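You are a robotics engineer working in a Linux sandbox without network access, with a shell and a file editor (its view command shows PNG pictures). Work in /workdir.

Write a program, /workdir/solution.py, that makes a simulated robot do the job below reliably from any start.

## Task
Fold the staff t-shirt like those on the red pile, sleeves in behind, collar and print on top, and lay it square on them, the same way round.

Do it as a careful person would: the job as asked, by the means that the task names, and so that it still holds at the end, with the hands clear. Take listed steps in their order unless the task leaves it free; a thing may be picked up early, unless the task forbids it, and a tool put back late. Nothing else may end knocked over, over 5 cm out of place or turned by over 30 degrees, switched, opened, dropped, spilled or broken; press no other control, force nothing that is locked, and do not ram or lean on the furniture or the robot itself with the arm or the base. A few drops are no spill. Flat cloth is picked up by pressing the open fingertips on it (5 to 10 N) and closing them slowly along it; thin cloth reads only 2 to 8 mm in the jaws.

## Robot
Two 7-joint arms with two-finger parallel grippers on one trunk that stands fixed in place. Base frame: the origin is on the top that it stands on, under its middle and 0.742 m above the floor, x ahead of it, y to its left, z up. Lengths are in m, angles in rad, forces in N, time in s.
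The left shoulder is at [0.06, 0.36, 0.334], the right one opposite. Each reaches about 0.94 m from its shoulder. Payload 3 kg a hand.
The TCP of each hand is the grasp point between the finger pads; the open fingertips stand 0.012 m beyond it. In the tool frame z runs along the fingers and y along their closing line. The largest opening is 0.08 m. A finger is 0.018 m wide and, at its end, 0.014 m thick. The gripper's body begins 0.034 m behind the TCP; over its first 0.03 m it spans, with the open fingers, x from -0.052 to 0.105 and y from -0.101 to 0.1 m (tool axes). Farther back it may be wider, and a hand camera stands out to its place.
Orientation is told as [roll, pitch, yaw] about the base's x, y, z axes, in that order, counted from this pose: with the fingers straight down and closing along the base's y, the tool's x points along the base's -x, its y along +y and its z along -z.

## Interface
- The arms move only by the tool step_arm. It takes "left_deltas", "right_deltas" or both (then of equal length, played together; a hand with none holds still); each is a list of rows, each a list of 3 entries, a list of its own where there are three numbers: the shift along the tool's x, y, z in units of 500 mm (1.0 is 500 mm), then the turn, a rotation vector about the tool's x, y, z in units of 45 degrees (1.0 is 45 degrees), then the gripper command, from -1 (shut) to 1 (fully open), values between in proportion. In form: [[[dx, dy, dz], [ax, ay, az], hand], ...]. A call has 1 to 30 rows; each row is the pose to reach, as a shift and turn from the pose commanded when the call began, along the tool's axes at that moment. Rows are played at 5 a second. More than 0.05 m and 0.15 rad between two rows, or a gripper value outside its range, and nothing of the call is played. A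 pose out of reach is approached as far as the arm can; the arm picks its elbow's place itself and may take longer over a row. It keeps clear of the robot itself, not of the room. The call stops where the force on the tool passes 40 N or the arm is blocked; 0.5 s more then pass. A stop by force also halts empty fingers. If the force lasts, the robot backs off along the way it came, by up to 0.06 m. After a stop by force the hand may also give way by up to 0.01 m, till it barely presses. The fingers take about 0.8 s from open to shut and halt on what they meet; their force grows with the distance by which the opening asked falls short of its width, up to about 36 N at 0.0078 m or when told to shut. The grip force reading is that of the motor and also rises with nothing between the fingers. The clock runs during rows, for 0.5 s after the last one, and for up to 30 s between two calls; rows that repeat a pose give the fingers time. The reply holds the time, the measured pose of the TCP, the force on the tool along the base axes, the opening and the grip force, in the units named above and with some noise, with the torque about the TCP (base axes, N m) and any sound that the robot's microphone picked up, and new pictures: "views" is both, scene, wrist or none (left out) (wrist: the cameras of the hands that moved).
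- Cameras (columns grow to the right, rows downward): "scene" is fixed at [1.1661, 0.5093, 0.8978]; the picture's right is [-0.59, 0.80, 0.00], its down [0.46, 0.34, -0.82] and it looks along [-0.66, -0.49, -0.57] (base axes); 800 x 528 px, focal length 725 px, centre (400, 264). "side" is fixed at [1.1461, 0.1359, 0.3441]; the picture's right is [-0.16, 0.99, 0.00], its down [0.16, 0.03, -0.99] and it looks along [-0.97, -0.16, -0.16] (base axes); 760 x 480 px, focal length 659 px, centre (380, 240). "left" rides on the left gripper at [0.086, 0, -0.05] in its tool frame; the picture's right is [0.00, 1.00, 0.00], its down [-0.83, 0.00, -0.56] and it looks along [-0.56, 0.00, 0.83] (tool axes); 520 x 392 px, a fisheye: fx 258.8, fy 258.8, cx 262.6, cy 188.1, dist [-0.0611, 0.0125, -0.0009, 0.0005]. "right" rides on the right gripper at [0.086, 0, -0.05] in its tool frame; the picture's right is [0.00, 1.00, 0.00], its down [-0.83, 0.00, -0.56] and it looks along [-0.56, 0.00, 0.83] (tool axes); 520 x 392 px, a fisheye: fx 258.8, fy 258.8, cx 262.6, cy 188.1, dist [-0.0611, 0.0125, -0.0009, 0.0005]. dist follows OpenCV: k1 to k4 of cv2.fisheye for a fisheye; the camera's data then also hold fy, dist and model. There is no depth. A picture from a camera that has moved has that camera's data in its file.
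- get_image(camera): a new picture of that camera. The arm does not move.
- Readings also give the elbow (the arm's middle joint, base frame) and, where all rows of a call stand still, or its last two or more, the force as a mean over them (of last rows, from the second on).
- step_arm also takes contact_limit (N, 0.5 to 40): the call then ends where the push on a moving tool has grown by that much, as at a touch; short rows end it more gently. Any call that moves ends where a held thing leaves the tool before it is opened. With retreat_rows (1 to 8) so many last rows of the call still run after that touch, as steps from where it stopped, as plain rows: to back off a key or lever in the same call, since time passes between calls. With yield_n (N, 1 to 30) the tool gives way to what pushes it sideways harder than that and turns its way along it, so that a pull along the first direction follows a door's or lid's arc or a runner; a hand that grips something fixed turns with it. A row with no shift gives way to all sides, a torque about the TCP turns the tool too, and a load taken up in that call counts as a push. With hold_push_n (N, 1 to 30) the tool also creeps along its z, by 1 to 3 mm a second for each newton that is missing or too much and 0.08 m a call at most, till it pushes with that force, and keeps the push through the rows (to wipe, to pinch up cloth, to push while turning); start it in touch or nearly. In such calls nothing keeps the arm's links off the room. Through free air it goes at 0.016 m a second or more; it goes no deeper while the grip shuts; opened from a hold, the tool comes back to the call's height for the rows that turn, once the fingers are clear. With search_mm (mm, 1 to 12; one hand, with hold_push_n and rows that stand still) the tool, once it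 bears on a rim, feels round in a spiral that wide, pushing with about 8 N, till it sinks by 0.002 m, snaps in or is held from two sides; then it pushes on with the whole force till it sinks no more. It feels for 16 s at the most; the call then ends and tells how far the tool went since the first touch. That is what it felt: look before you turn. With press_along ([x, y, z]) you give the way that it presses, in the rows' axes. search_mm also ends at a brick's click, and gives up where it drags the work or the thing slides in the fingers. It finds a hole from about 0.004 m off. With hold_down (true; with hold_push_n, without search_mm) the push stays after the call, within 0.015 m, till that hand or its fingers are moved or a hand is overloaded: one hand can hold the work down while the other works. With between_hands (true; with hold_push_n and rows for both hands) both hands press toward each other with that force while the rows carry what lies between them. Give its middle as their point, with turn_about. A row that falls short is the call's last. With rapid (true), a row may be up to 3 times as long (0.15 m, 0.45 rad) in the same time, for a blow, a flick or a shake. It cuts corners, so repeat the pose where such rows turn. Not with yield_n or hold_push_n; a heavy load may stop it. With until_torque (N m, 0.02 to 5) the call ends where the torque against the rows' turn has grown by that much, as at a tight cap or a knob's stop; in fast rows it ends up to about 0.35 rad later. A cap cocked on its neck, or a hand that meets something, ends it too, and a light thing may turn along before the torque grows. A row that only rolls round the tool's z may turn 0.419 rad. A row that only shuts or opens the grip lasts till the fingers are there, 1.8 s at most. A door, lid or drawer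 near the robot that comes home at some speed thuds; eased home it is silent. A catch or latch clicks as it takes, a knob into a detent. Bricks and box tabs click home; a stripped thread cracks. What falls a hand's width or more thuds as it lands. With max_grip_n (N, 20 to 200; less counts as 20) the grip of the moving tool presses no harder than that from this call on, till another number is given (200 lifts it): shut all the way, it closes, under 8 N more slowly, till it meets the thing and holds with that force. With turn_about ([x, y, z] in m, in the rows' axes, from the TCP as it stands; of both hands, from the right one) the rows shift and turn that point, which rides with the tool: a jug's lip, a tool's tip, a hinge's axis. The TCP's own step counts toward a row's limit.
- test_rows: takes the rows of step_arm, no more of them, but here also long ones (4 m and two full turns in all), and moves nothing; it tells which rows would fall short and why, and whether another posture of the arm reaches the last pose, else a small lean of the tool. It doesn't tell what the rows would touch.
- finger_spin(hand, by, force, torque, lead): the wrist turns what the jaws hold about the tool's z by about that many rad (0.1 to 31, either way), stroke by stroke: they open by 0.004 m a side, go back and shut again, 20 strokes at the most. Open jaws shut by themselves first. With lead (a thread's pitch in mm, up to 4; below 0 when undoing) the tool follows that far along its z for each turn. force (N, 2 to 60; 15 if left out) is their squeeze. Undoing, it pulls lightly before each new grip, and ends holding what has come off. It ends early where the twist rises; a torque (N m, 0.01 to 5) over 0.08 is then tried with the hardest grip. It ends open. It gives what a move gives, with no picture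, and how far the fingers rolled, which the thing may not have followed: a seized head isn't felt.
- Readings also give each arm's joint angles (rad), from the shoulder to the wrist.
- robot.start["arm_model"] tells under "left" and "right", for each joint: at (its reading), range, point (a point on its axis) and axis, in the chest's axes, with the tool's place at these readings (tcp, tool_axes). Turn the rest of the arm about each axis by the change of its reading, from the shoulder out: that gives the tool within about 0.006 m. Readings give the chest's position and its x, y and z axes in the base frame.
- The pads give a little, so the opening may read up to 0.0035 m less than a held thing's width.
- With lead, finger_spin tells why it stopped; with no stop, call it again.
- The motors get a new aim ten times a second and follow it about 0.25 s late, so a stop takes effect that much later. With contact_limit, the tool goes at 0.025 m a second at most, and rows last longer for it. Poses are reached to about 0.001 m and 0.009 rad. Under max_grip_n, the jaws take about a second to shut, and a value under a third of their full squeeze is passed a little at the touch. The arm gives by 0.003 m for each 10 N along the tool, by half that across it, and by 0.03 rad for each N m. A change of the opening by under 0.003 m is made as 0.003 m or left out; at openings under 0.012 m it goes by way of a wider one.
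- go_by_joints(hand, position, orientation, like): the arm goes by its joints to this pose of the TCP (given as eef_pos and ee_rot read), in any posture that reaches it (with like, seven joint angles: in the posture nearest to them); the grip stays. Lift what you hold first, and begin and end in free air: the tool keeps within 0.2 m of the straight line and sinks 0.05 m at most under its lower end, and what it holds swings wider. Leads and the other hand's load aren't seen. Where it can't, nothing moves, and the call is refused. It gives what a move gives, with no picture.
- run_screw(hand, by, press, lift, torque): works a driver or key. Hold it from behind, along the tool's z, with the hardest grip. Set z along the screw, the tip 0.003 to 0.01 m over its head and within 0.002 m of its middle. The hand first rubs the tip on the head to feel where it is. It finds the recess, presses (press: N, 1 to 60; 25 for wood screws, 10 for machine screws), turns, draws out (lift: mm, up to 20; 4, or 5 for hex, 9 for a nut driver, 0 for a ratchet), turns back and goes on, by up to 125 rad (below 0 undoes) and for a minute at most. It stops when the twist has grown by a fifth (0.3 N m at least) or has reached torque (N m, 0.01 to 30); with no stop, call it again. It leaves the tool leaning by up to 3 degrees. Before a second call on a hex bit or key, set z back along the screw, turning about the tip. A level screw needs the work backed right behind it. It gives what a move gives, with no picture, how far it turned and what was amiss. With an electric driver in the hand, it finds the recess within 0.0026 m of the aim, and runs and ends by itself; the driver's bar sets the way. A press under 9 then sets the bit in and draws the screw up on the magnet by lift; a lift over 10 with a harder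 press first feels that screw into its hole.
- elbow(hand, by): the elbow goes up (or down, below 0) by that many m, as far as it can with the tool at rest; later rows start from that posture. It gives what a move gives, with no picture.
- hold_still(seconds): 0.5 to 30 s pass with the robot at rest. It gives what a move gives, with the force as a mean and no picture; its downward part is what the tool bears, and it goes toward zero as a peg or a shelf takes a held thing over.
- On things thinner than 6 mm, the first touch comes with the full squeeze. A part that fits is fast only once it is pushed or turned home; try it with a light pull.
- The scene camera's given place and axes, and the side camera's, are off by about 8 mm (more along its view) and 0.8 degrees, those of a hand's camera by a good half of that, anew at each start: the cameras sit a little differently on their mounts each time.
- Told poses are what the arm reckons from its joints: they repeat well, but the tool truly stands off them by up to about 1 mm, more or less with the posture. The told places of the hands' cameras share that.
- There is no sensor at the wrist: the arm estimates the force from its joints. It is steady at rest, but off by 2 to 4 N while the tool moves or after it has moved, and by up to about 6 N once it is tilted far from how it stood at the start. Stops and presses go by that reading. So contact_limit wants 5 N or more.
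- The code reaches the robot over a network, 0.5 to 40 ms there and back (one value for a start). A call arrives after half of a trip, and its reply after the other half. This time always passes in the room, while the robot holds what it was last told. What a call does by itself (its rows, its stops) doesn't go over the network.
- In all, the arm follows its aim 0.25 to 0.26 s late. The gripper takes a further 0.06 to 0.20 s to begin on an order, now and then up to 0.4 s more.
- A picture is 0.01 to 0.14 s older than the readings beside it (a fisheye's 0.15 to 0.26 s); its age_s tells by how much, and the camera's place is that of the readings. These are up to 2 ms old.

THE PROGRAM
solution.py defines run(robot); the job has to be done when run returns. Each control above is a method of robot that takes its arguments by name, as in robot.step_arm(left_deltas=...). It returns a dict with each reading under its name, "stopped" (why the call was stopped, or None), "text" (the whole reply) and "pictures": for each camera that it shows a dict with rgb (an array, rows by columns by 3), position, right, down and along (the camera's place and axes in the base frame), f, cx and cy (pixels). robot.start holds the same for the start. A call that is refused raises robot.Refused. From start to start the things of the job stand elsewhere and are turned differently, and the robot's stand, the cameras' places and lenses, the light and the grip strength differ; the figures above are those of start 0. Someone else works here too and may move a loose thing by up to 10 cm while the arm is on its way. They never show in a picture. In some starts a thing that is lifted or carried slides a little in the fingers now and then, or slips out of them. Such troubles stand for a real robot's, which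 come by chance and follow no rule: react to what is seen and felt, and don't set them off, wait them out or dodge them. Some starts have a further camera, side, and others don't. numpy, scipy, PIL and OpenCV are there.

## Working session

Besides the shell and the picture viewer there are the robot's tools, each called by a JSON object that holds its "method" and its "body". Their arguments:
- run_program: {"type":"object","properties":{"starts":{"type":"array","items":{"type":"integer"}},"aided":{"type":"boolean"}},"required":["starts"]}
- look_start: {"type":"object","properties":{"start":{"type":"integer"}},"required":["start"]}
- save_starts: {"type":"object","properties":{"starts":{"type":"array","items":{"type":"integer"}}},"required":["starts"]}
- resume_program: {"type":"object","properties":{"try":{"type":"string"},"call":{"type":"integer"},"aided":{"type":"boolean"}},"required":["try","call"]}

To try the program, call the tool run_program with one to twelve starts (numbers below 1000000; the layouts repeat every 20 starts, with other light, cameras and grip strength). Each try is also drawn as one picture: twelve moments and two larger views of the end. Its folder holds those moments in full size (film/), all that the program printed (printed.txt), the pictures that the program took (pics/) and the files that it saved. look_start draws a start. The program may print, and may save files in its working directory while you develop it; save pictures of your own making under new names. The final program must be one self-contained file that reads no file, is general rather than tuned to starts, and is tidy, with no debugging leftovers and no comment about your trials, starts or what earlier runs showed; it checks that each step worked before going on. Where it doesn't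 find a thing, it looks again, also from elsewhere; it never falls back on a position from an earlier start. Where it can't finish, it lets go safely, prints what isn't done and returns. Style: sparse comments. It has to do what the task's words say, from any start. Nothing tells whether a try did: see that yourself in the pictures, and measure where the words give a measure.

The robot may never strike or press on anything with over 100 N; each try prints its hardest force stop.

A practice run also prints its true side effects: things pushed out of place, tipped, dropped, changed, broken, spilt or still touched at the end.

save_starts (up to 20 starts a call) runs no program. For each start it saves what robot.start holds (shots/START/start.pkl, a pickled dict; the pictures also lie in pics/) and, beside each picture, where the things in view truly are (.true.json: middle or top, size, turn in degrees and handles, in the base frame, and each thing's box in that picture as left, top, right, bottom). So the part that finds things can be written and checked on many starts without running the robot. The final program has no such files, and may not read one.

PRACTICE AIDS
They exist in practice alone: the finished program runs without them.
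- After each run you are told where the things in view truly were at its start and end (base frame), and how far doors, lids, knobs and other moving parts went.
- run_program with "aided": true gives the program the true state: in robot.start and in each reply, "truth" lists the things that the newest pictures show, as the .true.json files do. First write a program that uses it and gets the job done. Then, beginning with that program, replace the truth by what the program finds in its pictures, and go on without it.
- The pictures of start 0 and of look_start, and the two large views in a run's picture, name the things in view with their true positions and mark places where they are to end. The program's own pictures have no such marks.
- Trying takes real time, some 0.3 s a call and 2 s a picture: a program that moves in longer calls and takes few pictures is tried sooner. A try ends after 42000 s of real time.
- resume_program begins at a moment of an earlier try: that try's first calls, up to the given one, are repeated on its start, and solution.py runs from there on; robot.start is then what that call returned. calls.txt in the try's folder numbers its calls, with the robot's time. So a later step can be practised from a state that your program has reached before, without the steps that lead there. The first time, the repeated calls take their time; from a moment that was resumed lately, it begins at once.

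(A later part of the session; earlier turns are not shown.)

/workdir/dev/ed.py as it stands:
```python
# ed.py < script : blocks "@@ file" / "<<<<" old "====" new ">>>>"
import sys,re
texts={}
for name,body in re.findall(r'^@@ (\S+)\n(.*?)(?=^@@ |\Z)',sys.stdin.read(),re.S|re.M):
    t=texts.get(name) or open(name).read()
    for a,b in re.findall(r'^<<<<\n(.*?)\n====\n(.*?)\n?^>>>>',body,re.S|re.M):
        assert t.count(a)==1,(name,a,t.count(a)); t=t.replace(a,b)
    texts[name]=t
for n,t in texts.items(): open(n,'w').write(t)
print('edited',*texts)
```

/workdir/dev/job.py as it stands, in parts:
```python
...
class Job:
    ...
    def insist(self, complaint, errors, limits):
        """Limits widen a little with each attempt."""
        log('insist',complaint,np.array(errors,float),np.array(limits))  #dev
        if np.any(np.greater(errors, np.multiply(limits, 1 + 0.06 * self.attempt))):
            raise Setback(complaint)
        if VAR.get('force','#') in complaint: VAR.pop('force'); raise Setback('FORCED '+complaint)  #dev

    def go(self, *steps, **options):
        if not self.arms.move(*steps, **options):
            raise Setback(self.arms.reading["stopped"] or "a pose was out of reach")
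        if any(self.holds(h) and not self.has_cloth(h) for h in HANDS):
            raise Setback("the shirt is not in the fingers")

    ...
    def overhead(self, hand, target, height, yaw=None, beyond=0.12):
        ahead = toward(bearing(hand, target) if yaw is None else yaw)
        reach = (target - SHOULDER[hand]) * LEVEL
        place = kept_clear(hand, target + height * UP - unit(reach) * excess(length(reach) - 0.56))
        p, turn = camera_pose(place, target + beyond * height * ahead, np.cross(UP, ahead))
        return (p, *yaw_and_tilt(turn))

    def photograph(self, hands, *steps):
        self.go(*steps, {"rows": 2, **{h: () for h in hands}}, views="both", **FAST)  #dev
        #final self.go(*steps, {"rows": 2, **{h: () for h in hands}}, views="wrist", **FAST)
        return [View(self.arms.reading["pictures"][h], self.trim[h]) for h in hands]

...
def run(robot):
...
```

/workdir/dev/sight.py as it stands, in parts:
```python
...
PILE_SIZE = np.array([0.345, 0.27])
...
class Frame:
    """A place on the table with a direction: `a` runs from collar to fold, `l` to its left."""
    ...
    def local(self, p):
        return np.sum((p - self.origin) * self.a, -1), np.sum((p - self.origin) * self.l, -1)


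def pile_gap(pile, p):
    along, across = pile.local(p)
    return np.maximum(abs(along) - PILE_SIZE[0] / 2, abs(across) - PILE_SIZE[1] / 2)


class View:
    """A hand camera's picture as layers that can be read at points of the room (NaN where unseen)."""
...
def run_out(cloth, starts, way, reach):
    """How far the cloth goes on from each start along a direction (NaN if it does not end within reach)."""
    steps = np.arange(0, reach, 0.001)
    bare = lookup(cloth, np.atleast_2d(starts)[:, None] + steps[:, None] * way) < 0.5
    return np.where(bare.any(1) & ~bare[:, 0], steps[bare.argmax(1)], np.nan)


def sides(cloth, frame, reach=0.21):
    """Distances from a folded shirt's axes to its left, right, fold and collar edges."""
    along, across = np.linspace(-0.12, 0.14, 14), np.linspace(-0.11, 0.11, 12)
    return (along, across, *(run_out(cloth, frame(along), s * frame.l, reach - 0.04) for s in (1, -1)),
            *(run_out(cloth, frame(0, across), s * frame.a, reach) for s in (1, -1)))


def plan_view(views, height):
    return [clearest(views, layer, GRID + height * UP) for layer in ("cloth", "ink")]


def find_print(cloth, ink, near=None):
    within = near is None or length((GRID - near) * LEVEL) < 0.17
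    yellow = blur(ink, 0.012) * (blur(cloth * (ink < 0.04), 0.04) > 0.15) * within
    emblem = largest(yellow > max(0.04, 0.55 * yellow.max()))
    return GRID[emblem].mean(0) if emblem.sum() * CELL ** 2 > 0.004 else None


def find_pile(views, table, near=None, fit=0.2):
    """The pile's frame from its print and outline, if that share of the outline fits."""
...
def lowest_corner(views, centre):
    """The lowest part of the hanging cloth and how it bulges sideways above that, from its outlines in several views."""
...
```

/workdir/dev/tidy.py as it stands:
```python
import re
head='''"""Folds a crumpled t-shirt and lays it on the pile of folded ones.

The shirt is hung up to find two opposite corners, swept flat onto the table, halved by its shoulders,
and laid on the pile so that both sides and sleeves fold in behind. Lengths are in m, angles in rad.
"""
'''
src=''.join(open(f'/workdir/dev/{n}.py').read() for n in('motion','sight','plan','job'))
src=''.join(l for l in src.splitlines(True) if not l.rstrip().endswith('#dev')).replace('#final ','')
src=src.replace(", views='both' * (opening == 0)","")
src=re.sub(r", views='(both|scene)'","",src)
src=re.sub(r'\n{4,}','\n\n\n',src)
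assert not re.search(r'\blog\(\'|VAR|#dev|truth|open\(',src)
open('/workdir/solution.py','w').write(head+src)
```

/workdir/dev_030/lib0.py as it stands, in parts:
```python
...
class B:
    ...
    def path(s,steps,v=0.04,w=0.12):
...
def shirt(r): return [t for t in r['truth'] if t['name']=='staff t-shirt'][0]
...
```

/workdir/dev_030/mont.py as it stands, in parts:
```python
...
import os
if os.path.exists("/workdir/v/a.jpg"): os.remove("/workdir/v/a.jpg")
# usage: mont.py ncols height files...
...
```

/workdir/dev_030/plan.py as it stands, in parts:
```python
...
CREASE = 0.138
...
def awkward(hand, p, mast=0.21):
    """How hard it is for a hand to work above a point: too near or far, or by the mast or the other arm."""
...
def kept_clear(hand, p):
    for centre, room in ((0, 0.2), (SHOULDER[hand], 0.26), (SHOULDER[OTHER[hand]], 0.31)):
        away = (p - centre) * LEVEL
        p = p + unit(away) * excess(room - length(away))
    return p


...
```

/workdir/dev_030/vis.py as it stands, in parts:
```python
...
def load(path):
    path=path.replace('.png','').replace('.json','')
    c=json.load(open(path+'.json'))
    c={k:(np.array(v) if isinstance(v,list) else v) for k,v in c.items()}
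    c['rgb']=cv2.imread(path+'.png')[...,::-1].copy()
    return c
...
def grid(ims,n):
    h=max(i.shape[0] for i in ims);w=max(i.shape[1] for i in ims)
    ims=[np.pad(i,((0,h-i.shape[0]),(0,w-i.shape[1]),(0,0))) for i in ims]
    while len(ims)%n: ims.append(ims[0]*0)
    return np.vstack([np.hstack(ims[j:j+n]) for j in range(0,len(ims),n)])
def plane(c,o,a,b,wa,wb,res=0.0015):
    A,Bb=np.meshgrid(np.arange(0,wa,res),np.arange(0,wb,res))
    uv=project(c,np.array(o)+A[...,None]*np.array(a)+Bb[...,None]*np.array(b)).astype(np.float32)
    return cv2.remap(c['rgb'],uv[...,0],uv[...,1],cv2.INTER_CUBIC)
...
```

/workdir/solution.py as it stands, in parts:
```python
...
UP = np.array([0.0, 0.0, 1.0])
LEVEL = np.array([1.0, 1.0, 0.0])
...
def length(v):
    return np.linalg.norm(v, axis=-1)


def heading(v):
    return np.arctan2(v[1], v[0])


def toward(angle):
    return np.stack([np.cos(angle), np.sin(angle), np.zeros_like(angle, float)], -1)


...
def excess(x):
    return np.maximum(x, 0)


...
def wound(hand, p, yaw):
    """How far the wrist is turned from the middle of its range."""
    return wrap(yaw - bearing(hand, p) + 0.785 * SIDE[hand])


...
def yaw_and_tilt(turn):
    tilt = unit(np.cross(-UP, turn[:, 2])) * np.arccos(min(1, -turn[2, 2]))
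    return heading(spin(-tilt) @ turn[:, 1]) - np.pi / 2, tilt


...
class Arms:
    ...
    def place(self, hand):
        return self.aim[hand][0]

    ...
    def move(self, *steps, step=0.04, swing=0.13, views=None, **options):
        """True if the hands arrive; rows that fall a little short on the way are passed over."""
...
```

```bash
cd /workdir && cp -r dev dev_043 && python3 dev/ed.py <<'E'
@@ dev/sight.py
<<<<
            slopes = [np.arctan2(*neck.local(neck.origin + e[40] - e[0]) * np.array([1, s])) for e, s in zip(edges, (1, -1))]
====
            slopes = [np.arctan2((e[40] - e[0]) @ neck.a, s * (e[40] - e[0]) @ neck.l) for e, s in zip(edges, (1, -1))]
>>>>
<<<<
    """The lowest part of the hanging cloth and how it bulges sideways above that, from its outlines in several views."""
====
    """The lowest part of the hanging cloth and how it bulges sideways above that, from several outlines."""
>>>>
@@ dev/plan.py
<<<<
        for across, on_table, off_pile in ((-0.23, 0.3, 0.1), (-0.12, 1, 0.2), (0.04, 2, 1), (0.14, 3, 3), (0.23, 1, 1)):
====
        weights = (-0.23, 0.3, 0.1), (-0.12, 1, 0.2), (0.04, 2, 1), (0.14, 3, 3), (0.23, 1, 1)
        for across, on_table, off_pile in weights:
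>>>>
<<<<
        total = awkward("left", site(0.11, 0.17)) + awkward("right", site(-0.015, -0.2)) + awkward("right", site(0.3, -0.33))
====
        total = awkward("left", site(0.11, 0.17))
        total += awkward("right", site(-0.015, -0.2)) + awkward("right", site(0.3, -0.33))
>>>>
<<<<
    (-0.052, 0.02, -0.042), (0.105, 0.02, -0.034), (0.025, 0.1, -0.034), (-0.025, 0.1, -0.034), (-0.025, 0.06, -0.034))])
====
    (-0.052, 0.02, -0.042), (0.105, 0.02, -0.034), (0.025, 0.1, -0.034),
    (-0.025, 0.1, -0.034), (-0.025, 0.06, -0.034))])
>>>>
<<<<
 + 3 * excess(0.22 - span) + excess(span - 0.68) + 3 * excess(span - 0.71)
====
 + 3 * excess(0.22 - span)
    cost += excess(span - 0.68) + 3 * excess(span - 0.71)
>>>>
@@ dev/job.py
<<<<
(0.14, 0.05), (0.14, -0.05), (0.14, -0.115)
====
(0.14, 0.05),
                 (0.14, -0.05), (0.14, -0.115)
>>>>
<<<<
(0.45, -0.5, 0)], [(0.62, 0.2, 0)
====
(0.45, -0.5, 0)],
                     [(0.62, 0.2, 0)
>>>>
<<<<
        now = {h: (p, *yaw_and_tilt(turn)) for h, (p, turn, _) in self.arms.aim.items() if any(h in s for s in stations)}
====
        now = {h: (p, *yaw_and_tilt(turn)) for h, (p, turn, _) in self.arms.aim.items()
               if any(h in s for s in stations)}
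>>>>
<<<<
self.overhead("left", left, 0.58), "right": self.overhead("right", right, 0.62)})
====
self.overhead("left", left, 0.58),
                                "right": self.overhead("right", right, 0.62)})
>>>>
<<<<
        self.arms.move({hand: (self.arms.place(hand) * LEVEL + (self.table - 0.005) * UP,)}, step=0.004, contact_limit=5)
====
        lowest = self.arms.place(hand) * LEVEL + (self.table - 0.005) * UP
        self.arms.move({hand: (lowest,)}, step=0.004, contact_limit=5)
>>>>
<<<<
        spots = shirt(0.22, np.linspace(-0.09, -0.04, 11)) if pile_gap(self.pile, shirt(0.2, 0.06)) > -0.03 else shirt(0.315, [-0.105])
====
        on_pile = pile_gap(self.pile, shirt(0.2, 0.06)) < -0.03
        spots = shirt(0.315, [-0.105]) if on_pile else shirt(0.22, np.linspace(-0.09, -0.04, 11))
>>>>
<<<<
        yaw = min((shirt.angle + np.pi / 2, shirt.angle - np.pi / 2), key=lambda yaw: abs(wound("right", spot, yaw) - 0.6))
====
        yaw = min(heading(shirt.l), heading(-shirt.l), key=lambda yaw: abs(wound("right", spot, yaw) - 0.6))
>>>>
<<<<
            corner, bulge = lowest_corner([self.photograph([hand], {hand: pose})[0] for pose in poses], eye + 0.035 * UP)
====
            views = [self.photograph([hand], {hand: pose})[0] for pose in poses]
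            corner, bulge = lowest_corner(views, eye + 0.035 * UP)
>>>>
<<<<
        rays = sleeve + np.linspace(0.47, diagonal - 0.02, 9)[:, None, None] * toward(run.angle - np.arange(1.25, 1.6, 0.03))
====
        ways = toward(run.angle - np.arange(1.25, 1.6, 0.03))
        rays = sleeve + np.linspace(0.47, diagonal - 0.02, 9)[:, None, None] * ways
>>>>
<<<<
[0] + 0.13) + 0.05 * across - 0.3 * along
====
[0] + 0.13)
        cost += 0.05 * across - 0.3 * along
>>>>
<<<<
                self.go({"left": (kept_clear("left", p - 0.12 * self.brink.a + 0.03 * UP),)}, {"left": (None, None, 0.08)})
====
                inward = kept_clear("left", p - 0.12 * self.brink.a + 0.03 * UP)
                self.go({"left": (inward,)}, {"left": (None, None, 0.08)})
>>>>
<<<<
np.pi * (h == "left")), key=lambda flip:
====
np.pi * (h == "left")),
                           key=lambda flip:
>>>>
<<<<
        """Both hands pinch the two layers where the left side is to fold under; returns how far the middle is from the neck."""
====
        """Both hands pinch both layers where the left side is to fold under; returns half the length."""
>>>>
<<<<
        fold = 0.15 + np.median(np.nan_to_num(run_out(cloth, shirt(0.15, CREASE + np.linspace(-0.02, 0.02, 5)), shirt.a, 0.28)))
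====
        starts = shirt(0.15, CREASE + np.linspace(-0.02, 0.02, 5))
        fold = 0.15 + np.median(np.nan_to_num(run_out(cloth, starts, shirt.a, 0.28)))
>>>>
<<<<
        self.insist("the shirt sticks out over the pile", reach - PILE_SIZE[[1, 1, 0, 0]] / 2, (0.031, 0.03, 0.035, 0.034))
====
        beyond = reach - PILE_SIZE[[1, 1, 0, 0]] / 2
        self.insist("the shirt sticks out over the pile", beyond, (0.031, 0.03, 0.035, 0.034))
>>>>
E
python3 dev/tidy.py; awk 'length>120{print NR": "$0}' solution.py; python3 dev/fake.py 5 16 2>&1 | tail -8 | cut -c1-200; FAR=1 python3 dev/fake.py 17 2>&1 | tail -3 | cut -c1-200
```

```text
edited dev/sight.py dev/plan.py dev/job.py
5 204 94 10.9
16 192 89 10.8
17 232 103 12.2
```

{"method": "run_program", "body": {"starts": [402,404,409,412,414,415,416,417,419,420,423,433], "aided": false}}

```text
start 402: the program ran to its end; ended at 218 s after 88 calls; force stops 0; side effects: none; picture: runs/044_start402/film.png
truly, at the start (base frame, m): staff t-shirt middle [0.311, 0.008, 0.043], its own corners (two of the hem, then the upper outer ends) [[0.233, 0.062, 0.004], [0.331, 0.015, 0.001], [0.168, -0.036, 0.011], [0.297, 0.098, 0.0]], the middle of its top edge [0.374, -0.088, 0.004], 12% lying open; folded staff t-shirt middle [0.545, -0.277, 0.028], turned 153.0 degrees; folded staff t-shirt middle [0.542, -0.27, 0.009], turned 150.0 degrees
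truly, at the end (base frame, m): staff t-shirt middle [0.552, -0.262, 0.05], its own corners (two of the hem, then the upper outer ends) [[0.476, -0.351, 0.04], [0.446, -0.331, 0.054], [0.569, -0.331, 0.056], [0.496, -0.279, 0.039]], the middle of its top edge [0.479, -0.419, 0.042], 28% lying open; folded staff t-shirt middle [0.545, -0.277, 0.029], turned 153.0 degrees; folded staff t-shirt middle [0.542, -0.27, 0.009], turned 150.0 degrees

start 404: the program ran to its end; ended at 226 s after 90 calls; force stops 0; side effects: none; picture: runs/044_start404/film.png
truly, at the start (base frame, m): staff t-shirt middle [0.311, -0.072, 0.034], its own corners (two of the hem, then the upper outer ends) [[0.378, -0.138, -0.005], [0.29, -0.076, -0.008], [0.459, -0.052, 0.002], [0.31, -0.163, -0.009]], the middle of its top edge [0.265, 0.033, -0.005], 12% lying open; folded staff t-shirt middle [0.505, -0.331, 0.019], turned 145.0 degrees; folded staff t-shirt middle [0.503, -0.323, 0.0], turned 142.0 degrees
truly, at the end (base frame, m): staff t-shirt middle [0.511, -0.313, 0.04], its own corners (two of the hem, then the upper outer ends) [[0.455, -0.425, 0.031], [0.414, -0.405, 0.033], [0.514, -0.408, 0.04], [0.436, -0.319, 0.03]], the middle of its top edge [0.414, -0.46, 0.031], 28% lying open; folded staff t-shirt middle [0.504, -0.331, 0.02], turned 145.0 degrees; folded staff t-shirt middle [0.503, -0.323, 0.0], turned 142.0 degrees

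start 409: the program ran to its end; ended at 223 s after 91 calls; force stops 0; side effects: none; picture: runs/044_start409/film.png
truly, at the start (base frame, m): staff t-shirt middle [0.424, 0.104, 0.038], its own corners (two of the hem, then the upper outer ends) [[0.421, 0.198, -0.001], [0.442, 0.092, -0.004], [0.303, 0.192, 0.006], [0.488, 0.169, -0.004]], the middle of its top edge [0.384, -0.004, -0.001], 12% lying open; folded staff t-shirt middle [0.355, -0.214, 0.024], turned 81.0 degrees; folded staff t-shirt middle [0.361, -0.209, 0.004], turned 79.0 degrees
truly, at the end (base frame, m): staff t-shirt middle [0.378, -0.219, 0.045], its own corners (two of the hem, then the upper outer ends) [[0.277, -0.198, 0.035], [0.261, -0.162, 0.04], [0.287, -0.252, 0.045], [0.343, -0.155, 0.035]], the middle of its top edge [0.196, -0.187, 0.036], 29% lying open; folded staff t-shirt middle [0.355, -0.214, 0.024], turned 81.0 degrees; folded staff t-shirt middle [0.361, -0.209, 0.004], turned 79.0 degrees

start 412: the program ran to its end; ended at 216 s after 91 calls; force stops 0; side effects: none; picture: runs/044_start412/film.png
truly, at the start (base frame, m): staff t-shirt middle [0.333, 0.055, 0.037], its own corners (two of the hem, then the upper outer ends) [[0.25, 0.102, -0.002], [0.353, 0.065, -0.005], [0.195, -0.002, 0.005], [0.31, 0.144, -0.005]], the middle of its top edge [0.405, -0.034, -0.002], 12% lying open; folded staff t-shirt middle [0.595, -0.189, 0.023], turned 155.0 degrees; folded staff t-shirt middle [0.592, -0.182, 0.004], turned 152.0 degrees
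truly, at the end (base frame, m): staff t-shirt middle [0.6, -0.17, 0.044], its own corners (two of the hem, then the upper outer ends) [[0.562, -0.298, 0.035], [0.522, -0.265, 0.042], [0.611, -0.247, 0.05], [0.522, -0.197, 0.034]], the middle of its top edge [0.524, -0.332, 0.035], 29% lying open; folded staff t-shirt middle [0.595, -0.189, 0.023], turned 155.0 degrees; folded staff t-shirt middle [0.592, -0.182, 0.004], turned 152.0 degrees

start 414: the program ran to its end; ended at 212 s after 89 calls; force stops 0; side effects: none; picture: runs/044_start414/film.png
truly, at the start (base frame, m): staff t-shirt middle [0.43, 0.113, 0.041], its own corners (two of the hem, then the upper outer ends) [[0.424, 0.207, 0.002], [0.448, 0.101, -0.001], [0.306, 0.197, 0.009], [0.492, 0.18, -0.001]], the middle of its top edge [0.394, 0.004, 0.002], 12% lying open; folded staff t-shirt middle [0.341, -0.23, 0.027], turned 102.0 degrees; folded staff t-shirt middle [0.345, -0.223, 0.007], turned 99.0 degrees
truly, at the end (base frame, m): staff t-shirt middle [0.36, -0.228, 0.049], its own corners (two of the hem, then the upper outer ends) [[0.241, -0.246, 0.038], [0.231, -0.223, 0.042], [0.302, -0.298, 0.046], [0.296, -0.185, 0.038]], the middle of its top edge [0.182, -0.261, 0.039], 28% lying open; folded staff t-shirt middle [0.341, -0.23, 0.027], turned 102.0 degrees; folded staff t-shirt middle [0.345, -0.223, 0.007], turned 99.0 degrees

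start 415: the program ran to its end; ended at 225 s after 91 calls; force stops 0; side effects: none; picture: runs/044_start415/film.png
truly, at the start (base frame, m): staff t-shirt middle [0.374, 0.199, 0.035], its own corners (two of the hem, then the upper outer ends) [[0.345, 0.288, -0.004], [0.395, 0.192, -0.007], [0.233, 0.248, 0.003], [0.417, 0.28, -0.007]], the middle of its top edge [0.368, 0.084, -0.004], 12% lying open; folded staff t-shirt middle [0.329, -0.141, 0.021], turned 117.0 degrees; folded staff t-shirt middle [0.331, -0.133, 0.002], turned 115.0 degrees
truly, at the end (base frame, m): staff t-shirt middle [0.341, -0.131, 0.044], its own corners (two of the hem, then the upper outer ends) [[0.224, -0.164, 0.033], [0.206, -0.132, 0.033], [0.317, -0.167, 0.053], [0.288, -0.133, 0.032]], the middle of its top edge [0.204, -0.228, 0.034], 28% lying open; folded staff t-shirt middle [0.329, -0.141, 0.021], turned 117.0 degrees; folded staff t-shirt middle [0.331, -0.133, 0.002], turned 115.0 degrees

start 416: the program ran to its end; ended at 217 s after 88 calls; force stops 0; side effects: none; picture: runs/044_start416/film.png
truly, at the start (base frame, m): staff t-shirt middle [0.303, 0.069, 0.042], its own corners (two of the hem, then the upper outer ends) [[0.219, 0.112, 0.003], [0.322, 0.079, -0.001], [0.167, 0.006, 0.009], [0.277, 0.157, -0.001]], the middle of its top edge [0.378, -0.017, 0.003], 12% lying open; folded staff t-shirt middle [0.558, -0.231, 0.027], turned 157.0 degrees; folded staff t-shirt middle [0.555, -0.224, 0.008], turned 154.0 degrees
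truly, at the end (base frame, m): staff t-shirt middle [0.563, -0.209, 0.048], its own corners (two of the hem, then the upper outer ends) [[0.517, -0.309, 0.044], [0.475, -0.307, 0.051], [0.582, -0.302, 0.051], [0.484, -0.237, 0.038]], the middle of its top edge [0.495, -0.377, 0.039], 29% lying open; folded staff t-shirt middle [0.558, -0.231, 0.027], turned 157.0 degrees; folded staff t-shirt middle [0.555, -0.224, 0.008], turned 154.0 degrees

start 417: the program ran to its end; ended at 276 s after 106 calls; force stops 0; side effects: none; picture: runs/044_start417/film.png
truly, at the start (base frame, m): staff t-shirt middle [0.408, -0.066, 0.04], its own corners (two of the hem, then the upper outer ends) [[0.485, -0.121, 0.001], [0.388, -0.074, -0.002], [0.551, -0.023, 0.008], [0.422, -0.157, -0.003]], the middle of its top edge [0.346, 0.03, 0.001], 12% lying open; folded staff t-shirt middle [0.623, -0.375, 0.026], turned 131.0 degrees; folded staff t-shirt middle [0.623, -0.367, 0.006], turned 129.0 degrees
truly, at the end (base frame, m): staff t-shirt middle [0.613, -0.372, 0.048], its own corners (two of the hem, then the upper outer ends) [[0.529, -0.41, 0.039], [0.473, -0.405, 0.041], [0.58, -0.463, 0.054], [0.544, -0.367, 0.036]], the middle of its top edge [0.473, -0.489, 0.038], 28% lying open

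start 419: the program ran to its end; ended at 222 s after 89 calls; force stops 0; side effects: none; picture: runs/044_start419/film.png
truly, at the start (base frame, m): staff t-shirt middle [0.495, 0.132, 0.037], its own corners (two of the hem, then the upper outer ends) [[0.491, 0.227, -0.002], [0.514, 0.12, -0.006], [0.373, 0.218, 0.004], [0.558, 0.199, -0.006]], the middle of its top edge [0.458, 0.024, -0.002], 12% lying open; folded staff t-shirt middle [0.357, -0.151, 0.022], turned 90.0 degrees; folded staff t-shirt middle [0.362, -0.145, 0.003], turned 88.0 degrees
truly, at the end (base frame, m): staff t-shirt middle [0.379, -0.155, 0.044], its own corners (two of the hem, then the upper outer ends) [[0.269, -0.147, 0.034], [0.249, -0.117, 0.036], [0.302, -0.213, 0.041], [0.339, -0.091, 0.033]], the middle of its top edge [0.194, -0.16, 0.034], 29% lying open; folded staff t-shirt middle [0.357, -0.151, 0.022], turned 90.0 degrees; folded staff t-shirt middle [0.362, -0.145, 0.003], turned 88.0 degrees

start 420: the program ran to its end; ended at 213 s after 88 calls; force stops 0; side effects: none; picture: runs/044_start420/film.png
truly, at the start (base frame, m): staff t-shirt middle [0.384, 0.086, 0.037], its own corners (two of the hem, then the upper outer ends) [[0.415, -0.004, -0.002], [0.363, 0.092, -0.005], [0.526, 0.038, 0.005], [0.343, 0.004, -0.006]], the middle of its top edge [0.389, 0.2, -0.002], 12% lying open; folded staff t-shirt middle [0.425, -0.239, 0.022], turned 107.0 degrees; folded staff t-shirt middle [0.428, -0.232, 0.003], turned 104.0 degrees
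truly, at the end (base frame, m): staff t-shirt middle [0.437, -0.235, 0.043], its own corners (two of the hem, then the upper outer ends) [[0.324, -0.257, 0.034], [0.311, -0.23, 0.038], [0.396, -0.303, 0.043], [0.349, -0.212, 0.033]], the middle of its top edge [0.259, -0.271, 0.034], 28% lying open; folded staff t-shirt middle [0.425, -0.239, 0.022], turned 107.0 degrees; folded staff t-shirt middle [0.428, -0.232, 0.003], turned 104.0 degrees

start 423: the program ran to its end; ended at 261 s after 106 calls; force stops 0; side effects: none; picture: runs/044_start423/film.png
truly, at the start (base frame, m): staff t-shirt middle [0.396, 0.178, 0.042], its own corners (two of the hem, then the upper outer ends) [[0.373, 0.27, 0.003], [0.417, 0.17, 0.0], [0.259, 0.237, 0.01], [0.444, 0.256, -0.001]], the middle of its top edge [0.382, 0.064, 0.003], 12% lying open; folded staff t-shirt middle [0.344, -0.167, 0.028], turned 89.0 degrees; folded staff t-shirt middle [0.349, -0.161, 0.008], turned 86.0 degrees
truly, at the end (base frame, m): staff t-shirt middle [0.367, -0.167, 0.048], its own corners (two of the hem, then the upper outer ends) [[0.257, -0.151, 0.039], [0.241, -0.125, 0.042], [0.306, -0.219, 0.058], [0.319, -0.095, 0.038]], the middle of its top edge [0.186, -0.163, 0.039], 28% lying open; folded staff t-shirt middle [0.344, -0.167, 0.028], turned 89.0 degrees; folded staff t-shirt middle [0.349, -0.161, 0.008], turned 86.0 degrees
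Attempt 1: the shirt did not spread out.

start 433: the program ran to its end; ended at 221 s after 91 calls; force stops 0; side effects: none; picture: runs/044_start433/film.png
truly, at the start (base frame, m): staff t-shirt middle [0.396, 0.184, 0.035], its own corners (two of the hem, then the upper outer ends) [[0.373, 0.276, -0.004], [0.416, 0.176, -0.007], [0.259, 0.245, 0.003], [0.445, 0.261, -0.008]], the middle of its top edge [0.38, 0.071, -0.004], 12% lying open; folded staff t-shirt middle [0.359, -0.103, 0.02], turned 98.0 degrees; folded staff t-shirt middle [0.363, -0.097, 0.001], turned 95.0 degrees
truly, at the end (base frame, m): staff t-shirt middle [0.378, -0.101, 0.042], its own corners (two of the hem, then the upper outer ends) [[0.262, -0.11, 0.032], [0.245, -0.079, 0.036], [0.308, -0.173, 0.046], [0.32, -0.044, 0.031]], the middle of its top edge [0.198, -0.126, 0.032], 28% lying open; folded staff t-shirt middle [0.359, -0.103, 0.021], turned 98.0 degrees; folded staff t-shirt middle [0.363, -0.097, 0.001], turned 95.0 degrees
```

```bash
cd /workdir; cp solution.py solution_044.py; ls runs/044_start402 runs/044_start402/pics runs/044_start402/film | tr '\n' ' '; cat dev/ortho.py; cat dev/vis.py | head -40; tail -5 runs/044_start402/calls.txt
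```

```text
runs/044_start402: calls.txt film film.png pics printed.txt solution.py  runs/044_start402/film: 00_0s.png 01_13s.png 02_29s.png 03_42s.png 04_66s.png 05_81s.png 06_104s.png 07_120s.png 08_146s.png 09_166s.png 10_199s.png 11_218s.png  runs/044_start402/pics: 000_left.json 000_left.png 000_right.json 000_right.png 000_scene.json 000_scene.png 000_side.json 000_side.png 001_left.json 001_left.png 001_right.json 001_right.png 002_left.json 002_left.png 002_right.json 002_right.png 004_left.json 004_left.png 004_right.json 004_right.png 005_left.json 005_left.png 005_right.json 005_right.png 007_left.json 007_left.png 007_right.json 007_right.png 009_left.json 009_left.png 009_right.json 009_right.png 018_right.json 018_right.png 020_right.json 020_right.png 021_right.json 021_right.png 033_right.json 033_right.png 038_left.json 038_left.png 038_right.json 038_right.png 055_left.json 055_left.png 055_right.json 055_right.png 060_left.json 060_left.png 060_right.json 060_right.png 076_right.json 076_right.png 114_left.json 114_left.png 114_right.json 114_right.png import sys; sys.path.insert(0,'/workdir/dev')
from vis import *
def ortho(path,c0,ang,z,half=(0.25,0.25),res=0.001,box=None):
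    c=load(path); a=np.array([np.cos(ang),np.sin(ang),0]); l=np.array([-a[1],a[0],0]); o=np.array([c0[0],c0[1],z])
    im=plane(c,o-half[0]*a-half[1]*l,l,a,2*half[1],2*half[0],res).copy()
    px=lambda u,v:(int(round((v+half[1])/res)),int(round((u+half[0])/res)))
    for b,col in zip(box or [],[(0,255,0),(0,255,255)]): cv2.rectangle(im,px(-b[0]/2,-b[1]/2),px(b[0]/2,b[1]/2),col,1)
    return im
import numpy as np, cv2, json, pickle
def load(path):
    path=path.replace('.png','').replace('.json','')
    c=json.load(open(path+'.json'))
    c={k:(np.array(v) if isinstance(v,list) else v) for k,v in c.items()}
    c['rgb']=cv2.imread(path+'.png')[...,::-1].copy()
    return c
def project(c,P):
    d=np.asarray(P,float)-c['position']
    x,y,z=d@c['right'],d@c['down'],d@c['along']
    if c.get('model')=='fisheye':
        r=np.hypot(x,y)+1e-12; t=np.arctan2(r,z); k=c['dist']; t2=t*t
        td=t*(1+t2*(k[0]+t2*(k[1]+t2*(k[2]+t2*k[3]))))
        return np.stack([c['f']*td*x/r+c['cx'],c['fy']*td*y/r+c['cy']],-1)
    z=np.where(z>1e-3,z,1e-6)
    return np.stack([c['f']*x/z+c['cx'],c.get('fy',c['f'])*y/z+c['cy']],-1)
def top(c,x0=-0.3,x1=0.9,y0=-0.7,y1=1.1,res=0.004,z=0):
    # rows: x decreasing (robot at the bottom), cols: y decreasing
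    X,Y=np.meshgrid(np.arange(x1,x0,-res),np.arange(y1,y0,-res),indexing='ij')
    uv=project(c,np.stack([X,Y,X*0+z],-1)).astype(np.float32)
    return cv2.remap(c['rgb'],uv[...,0],uv[...,1],cv2.INTER_CUBIC),uv,X,Y
def grid(ims,n):
    h=max(i.shape[0] for i in ims);w=max(i.shape[1] for i in ims)
    ims=[np.pad(i,((0,h-i.shape[0]),(0,w-i.shape[1]),(0,0))) for i in ims]
    while len(ims)%n: ims.append(ims[0]*0)
    return np.vstack([np.hstack(ims[j:j+n]) for j in range(0,len(ims),n)])
def plane(c,o,a,b,wa,wb,res=0.0015):
    A,Bb=np.meshgrid(np.arange(0,wa,res),np.arange(0,wb,res))
    uv=project(c,np.array(o)+A[...,None]*np.array(a)+Bb[...,None]*np.array(b)).astype(np.float32)
    return cv2.remap(c['rgb'],uv[...,0],uv[...,1],cv2.INTER_CUBIC)
def dots(im,res,step=0.1):
    im=im.copy()
    for i in np.arange(0,im.shape[0],step/res):
        for j in np.arange(0,im.shape[1],step/res): cv2.circle(im,(int(j),int(i)),1,(0,255,0),-1)
    return im
84 208.9 s step_arm
85 210.1 s step_arm
86 212.5 s step_arm
87 214.2 s step_arm
88 218.1 s step_arm
```

```bash
cd /workdir && cat > dev/ev.py <<'E'
# ev.py RUN [starts]: last top view of unaided tries, with the pile's own outline from the start of the try
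import sys,glob,os; sys.path.insert(0,'/workdir/dev'); sys.path.insert(0,'/workdir')
from vis import *
import solution_044 as S
out=[]
for d in sorted(glob.glob(f'/workdir/runs/{sys.argv[1]}_start*')):
    s=d.split('start')[1]
    if sys.argv[2:] and s not in sys.argv[2:]: continue
    R=sorted(glob.glob(d+'/pics/*_right.png')); C=[load(p) for p in (R[2],R[3],R[-1])]
    T=dict(l.split() for l in open('/workdir/dev/pilez.txt')); z=float(T[s])-.029
    V=[S.View(c) for c in C[:2]]; P=[S.find_pile([v],z) for v in V]
    m=[S.find_print(*S.plan_view([v],z+.04),P[0](.085)) for v in V]; trim=((m[0]+m[1])/2-m[0])@V[0].axes
    V=[S.View(c,trim) for c in C]; P=[S.find_pile([v],z) for v in V[:2]]
    pile=S.Frame((P[0].origin+P[1].origin)/2,S.heading(P[0].a+P[1].a))
    e0=np.nanmean([np.concatenate(S.sides(S.plan_view([v],z+.04)[0],pile,.23)[2:]) for v in V[:2]],0); e0=np.split(e0,[14,28,40])
    e1=S.sides(S.plan_view([V[2]],z+.053)[0],pile,.26)[2:]
    ref=[np.nanmedian(e0[0]),np.nanmedian(e0[1]),np.nanmedian(e0[2]),np.nanmax(e0[3])]
    print(s,'pile',np.round(100*np.array(ref),1),'beyond L R far collar: max',np.round([100*(np.nanmax(a)-r) for a,r in zip(e1,ref)],1),'median',np.round([100*(np.nanmedian(a)-r) for a,r in zip(e1,ref)],1))
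    c=dict(C[2],position=V[2].position); im=plane(c,pile(-.22,-.18,.053),pile.l,pile.a,.36,.44,.001)
    im=(255*(im/255.)**.8).astype('u1').copy()
    cv2.rectangle(im,(int(180-1000*ref[1]),int(220-1000*ref[3])),(int(180+1000*ref[0]),int(220+1000*ref[2])),(0,255,0),1)
    cv2.rectangle(im,(int(165-1000*ref[1]),int(205-1000*ref[3])),(int(195+1000*ref[0]),int(235+1000*ref[2])),(0,255,255),1)
    cv2.putText(im,s,(5,15),0,.5,(0,0,255),2); out.append(im)
cv2.imwrite('/workdir/v/a.jpg',grid(out,4 if len(out)<9 else 6)[...,::-1],[1,88])
E
printf '402 .028\n404 .019\n409 .024\n412 .023\n414 .027\n415 .021\n416 .027\n417 .026\n419 .022\n420 .022\n423 .028\n433 .020\n' > dev/pilez.txt; python3 dev/ev.py 044 2>&1 | grep -v Warn
```

```text
402 pile [13.4 13.5 16.9 17.5] beyond L R far collar: max [1.2 1.1 0.5 0.4] median [ 0.9  0.9  0.2 -1.1]
404 pile [13.3 13.2 16.7 17.2] beyond L R far collar: max [0.9 0.4 1.3 0.5] median [ 0.6  0.   0.1 -0.9]
409 pile [13.6 13.6 16.9 17.8] beyond L R far collar: max [0.6 0.9 2.  0.9] median [ 0.3  0.6  1.  -0.5]
412 pile [13.6 13.6 17.  17.6] beyond L R far collar: max [0.7 0.6 1.1 1. ] median [ 0.5  0.4  0.7 -0.7]
414 pile [13.4 13.4 16.7 17.6] beyond L R far collar: max [0.3 0.6 0.9 0.5] median [ 0.1  0.4  0.6 -0.7]
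415 pile [13.6 13.6 17.  17.9] beyond L R far collar: max [ 1.7  1.3 -0.1  0.6] median [ 1.3  0.9 -0.3 -1.4]
416 pile [13.5 13.5 16.8 17.4] beyond L R far collar: max [0.7 0.3 2.2 0.8] median [ 0.6  0.   1.2 -0.8]
417 pile [13.7 13.6 17.  18.1] beyond L R far collar: max [ 2.   0.2 -0.9  3.3] median [ 0.7 -0.5 -1.4  1.7]
419 pile [13.8 13.8 17.1 18.2] beyond L R far collar: max [0.2 1.1 2.  0.4] median [-0.2  0.9  1.1 -1. ]
420 pile [13.7 13.8 17.  17.8] beyond L R far collar: max [0.6 1.  0.6 1.4] median [0.4 0.8 0.  0. ]
423 pile [14.  14.1 17.2 18. ] beyond L R far collar: max [0.5 0.6 1.8 0.9] median [ 0.4  0.4  1.  -0.6]
433 pile [13.6 13.6 17.  17.9] beyond L R far collar: max [0.4 0.4 1.7 0.6] median [-0.2  0.2  0.7 -0.6]
```

View /workdir/v/a.jpg

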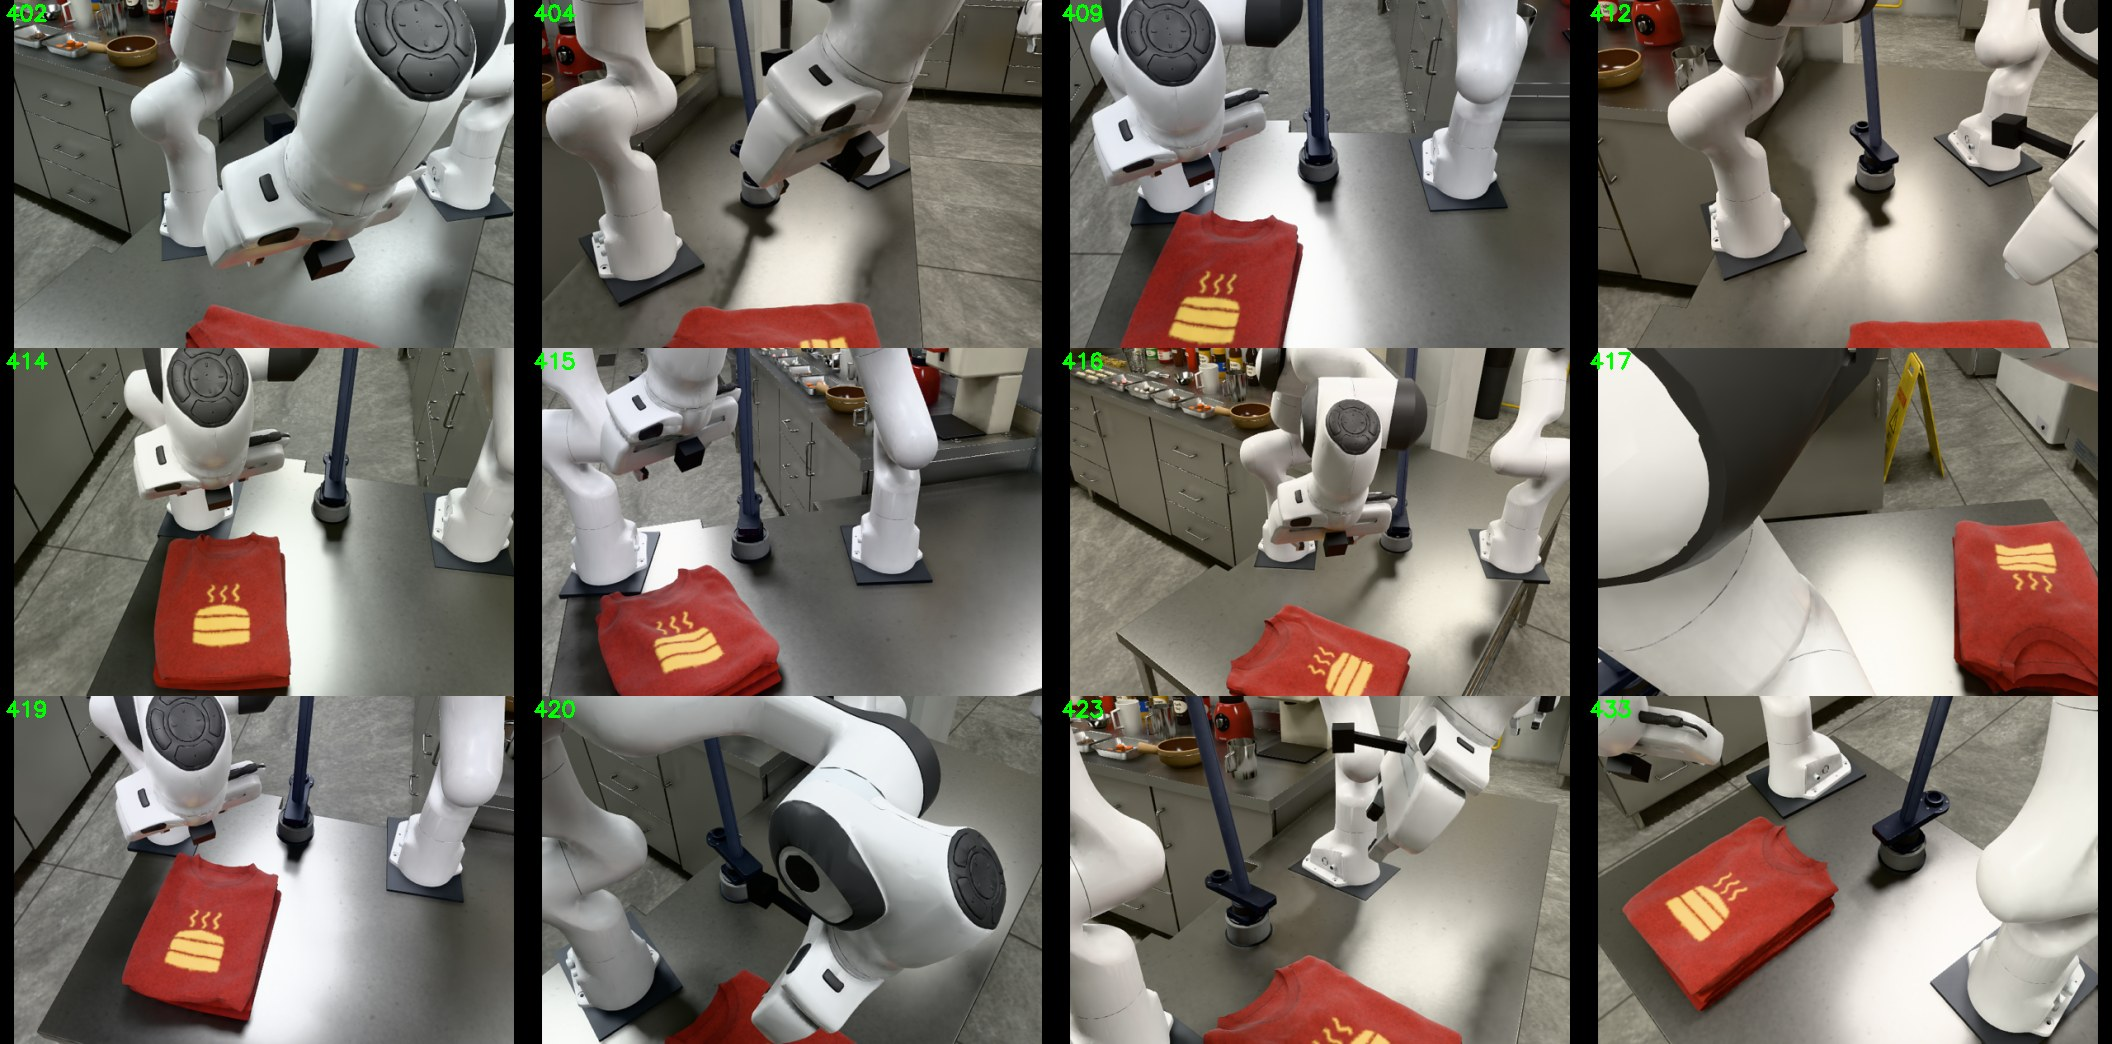

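```bash
cd /workdir && python3 - <<'E'
import cv2,glob,numpy as np,sys
sys.path.insert(0,'dev'); from vis import grid
ims=[]
for d in sorted(glob.glob('runs/044_*')):
    im=cv2.imread(sorted(glob.glob(d+'/film/*'))[-1]); im=cv2.resize(im,(528,348),interpolation=cv2.INTER_AREA); cv2.putText(im,d[-3:],(5,20),0,.7,(0,255,0),2); ims.append(im)
cv2.imwrite('v/a.jpg',grid(ims,4),[1,88])
E
```

```text
(no output)
```

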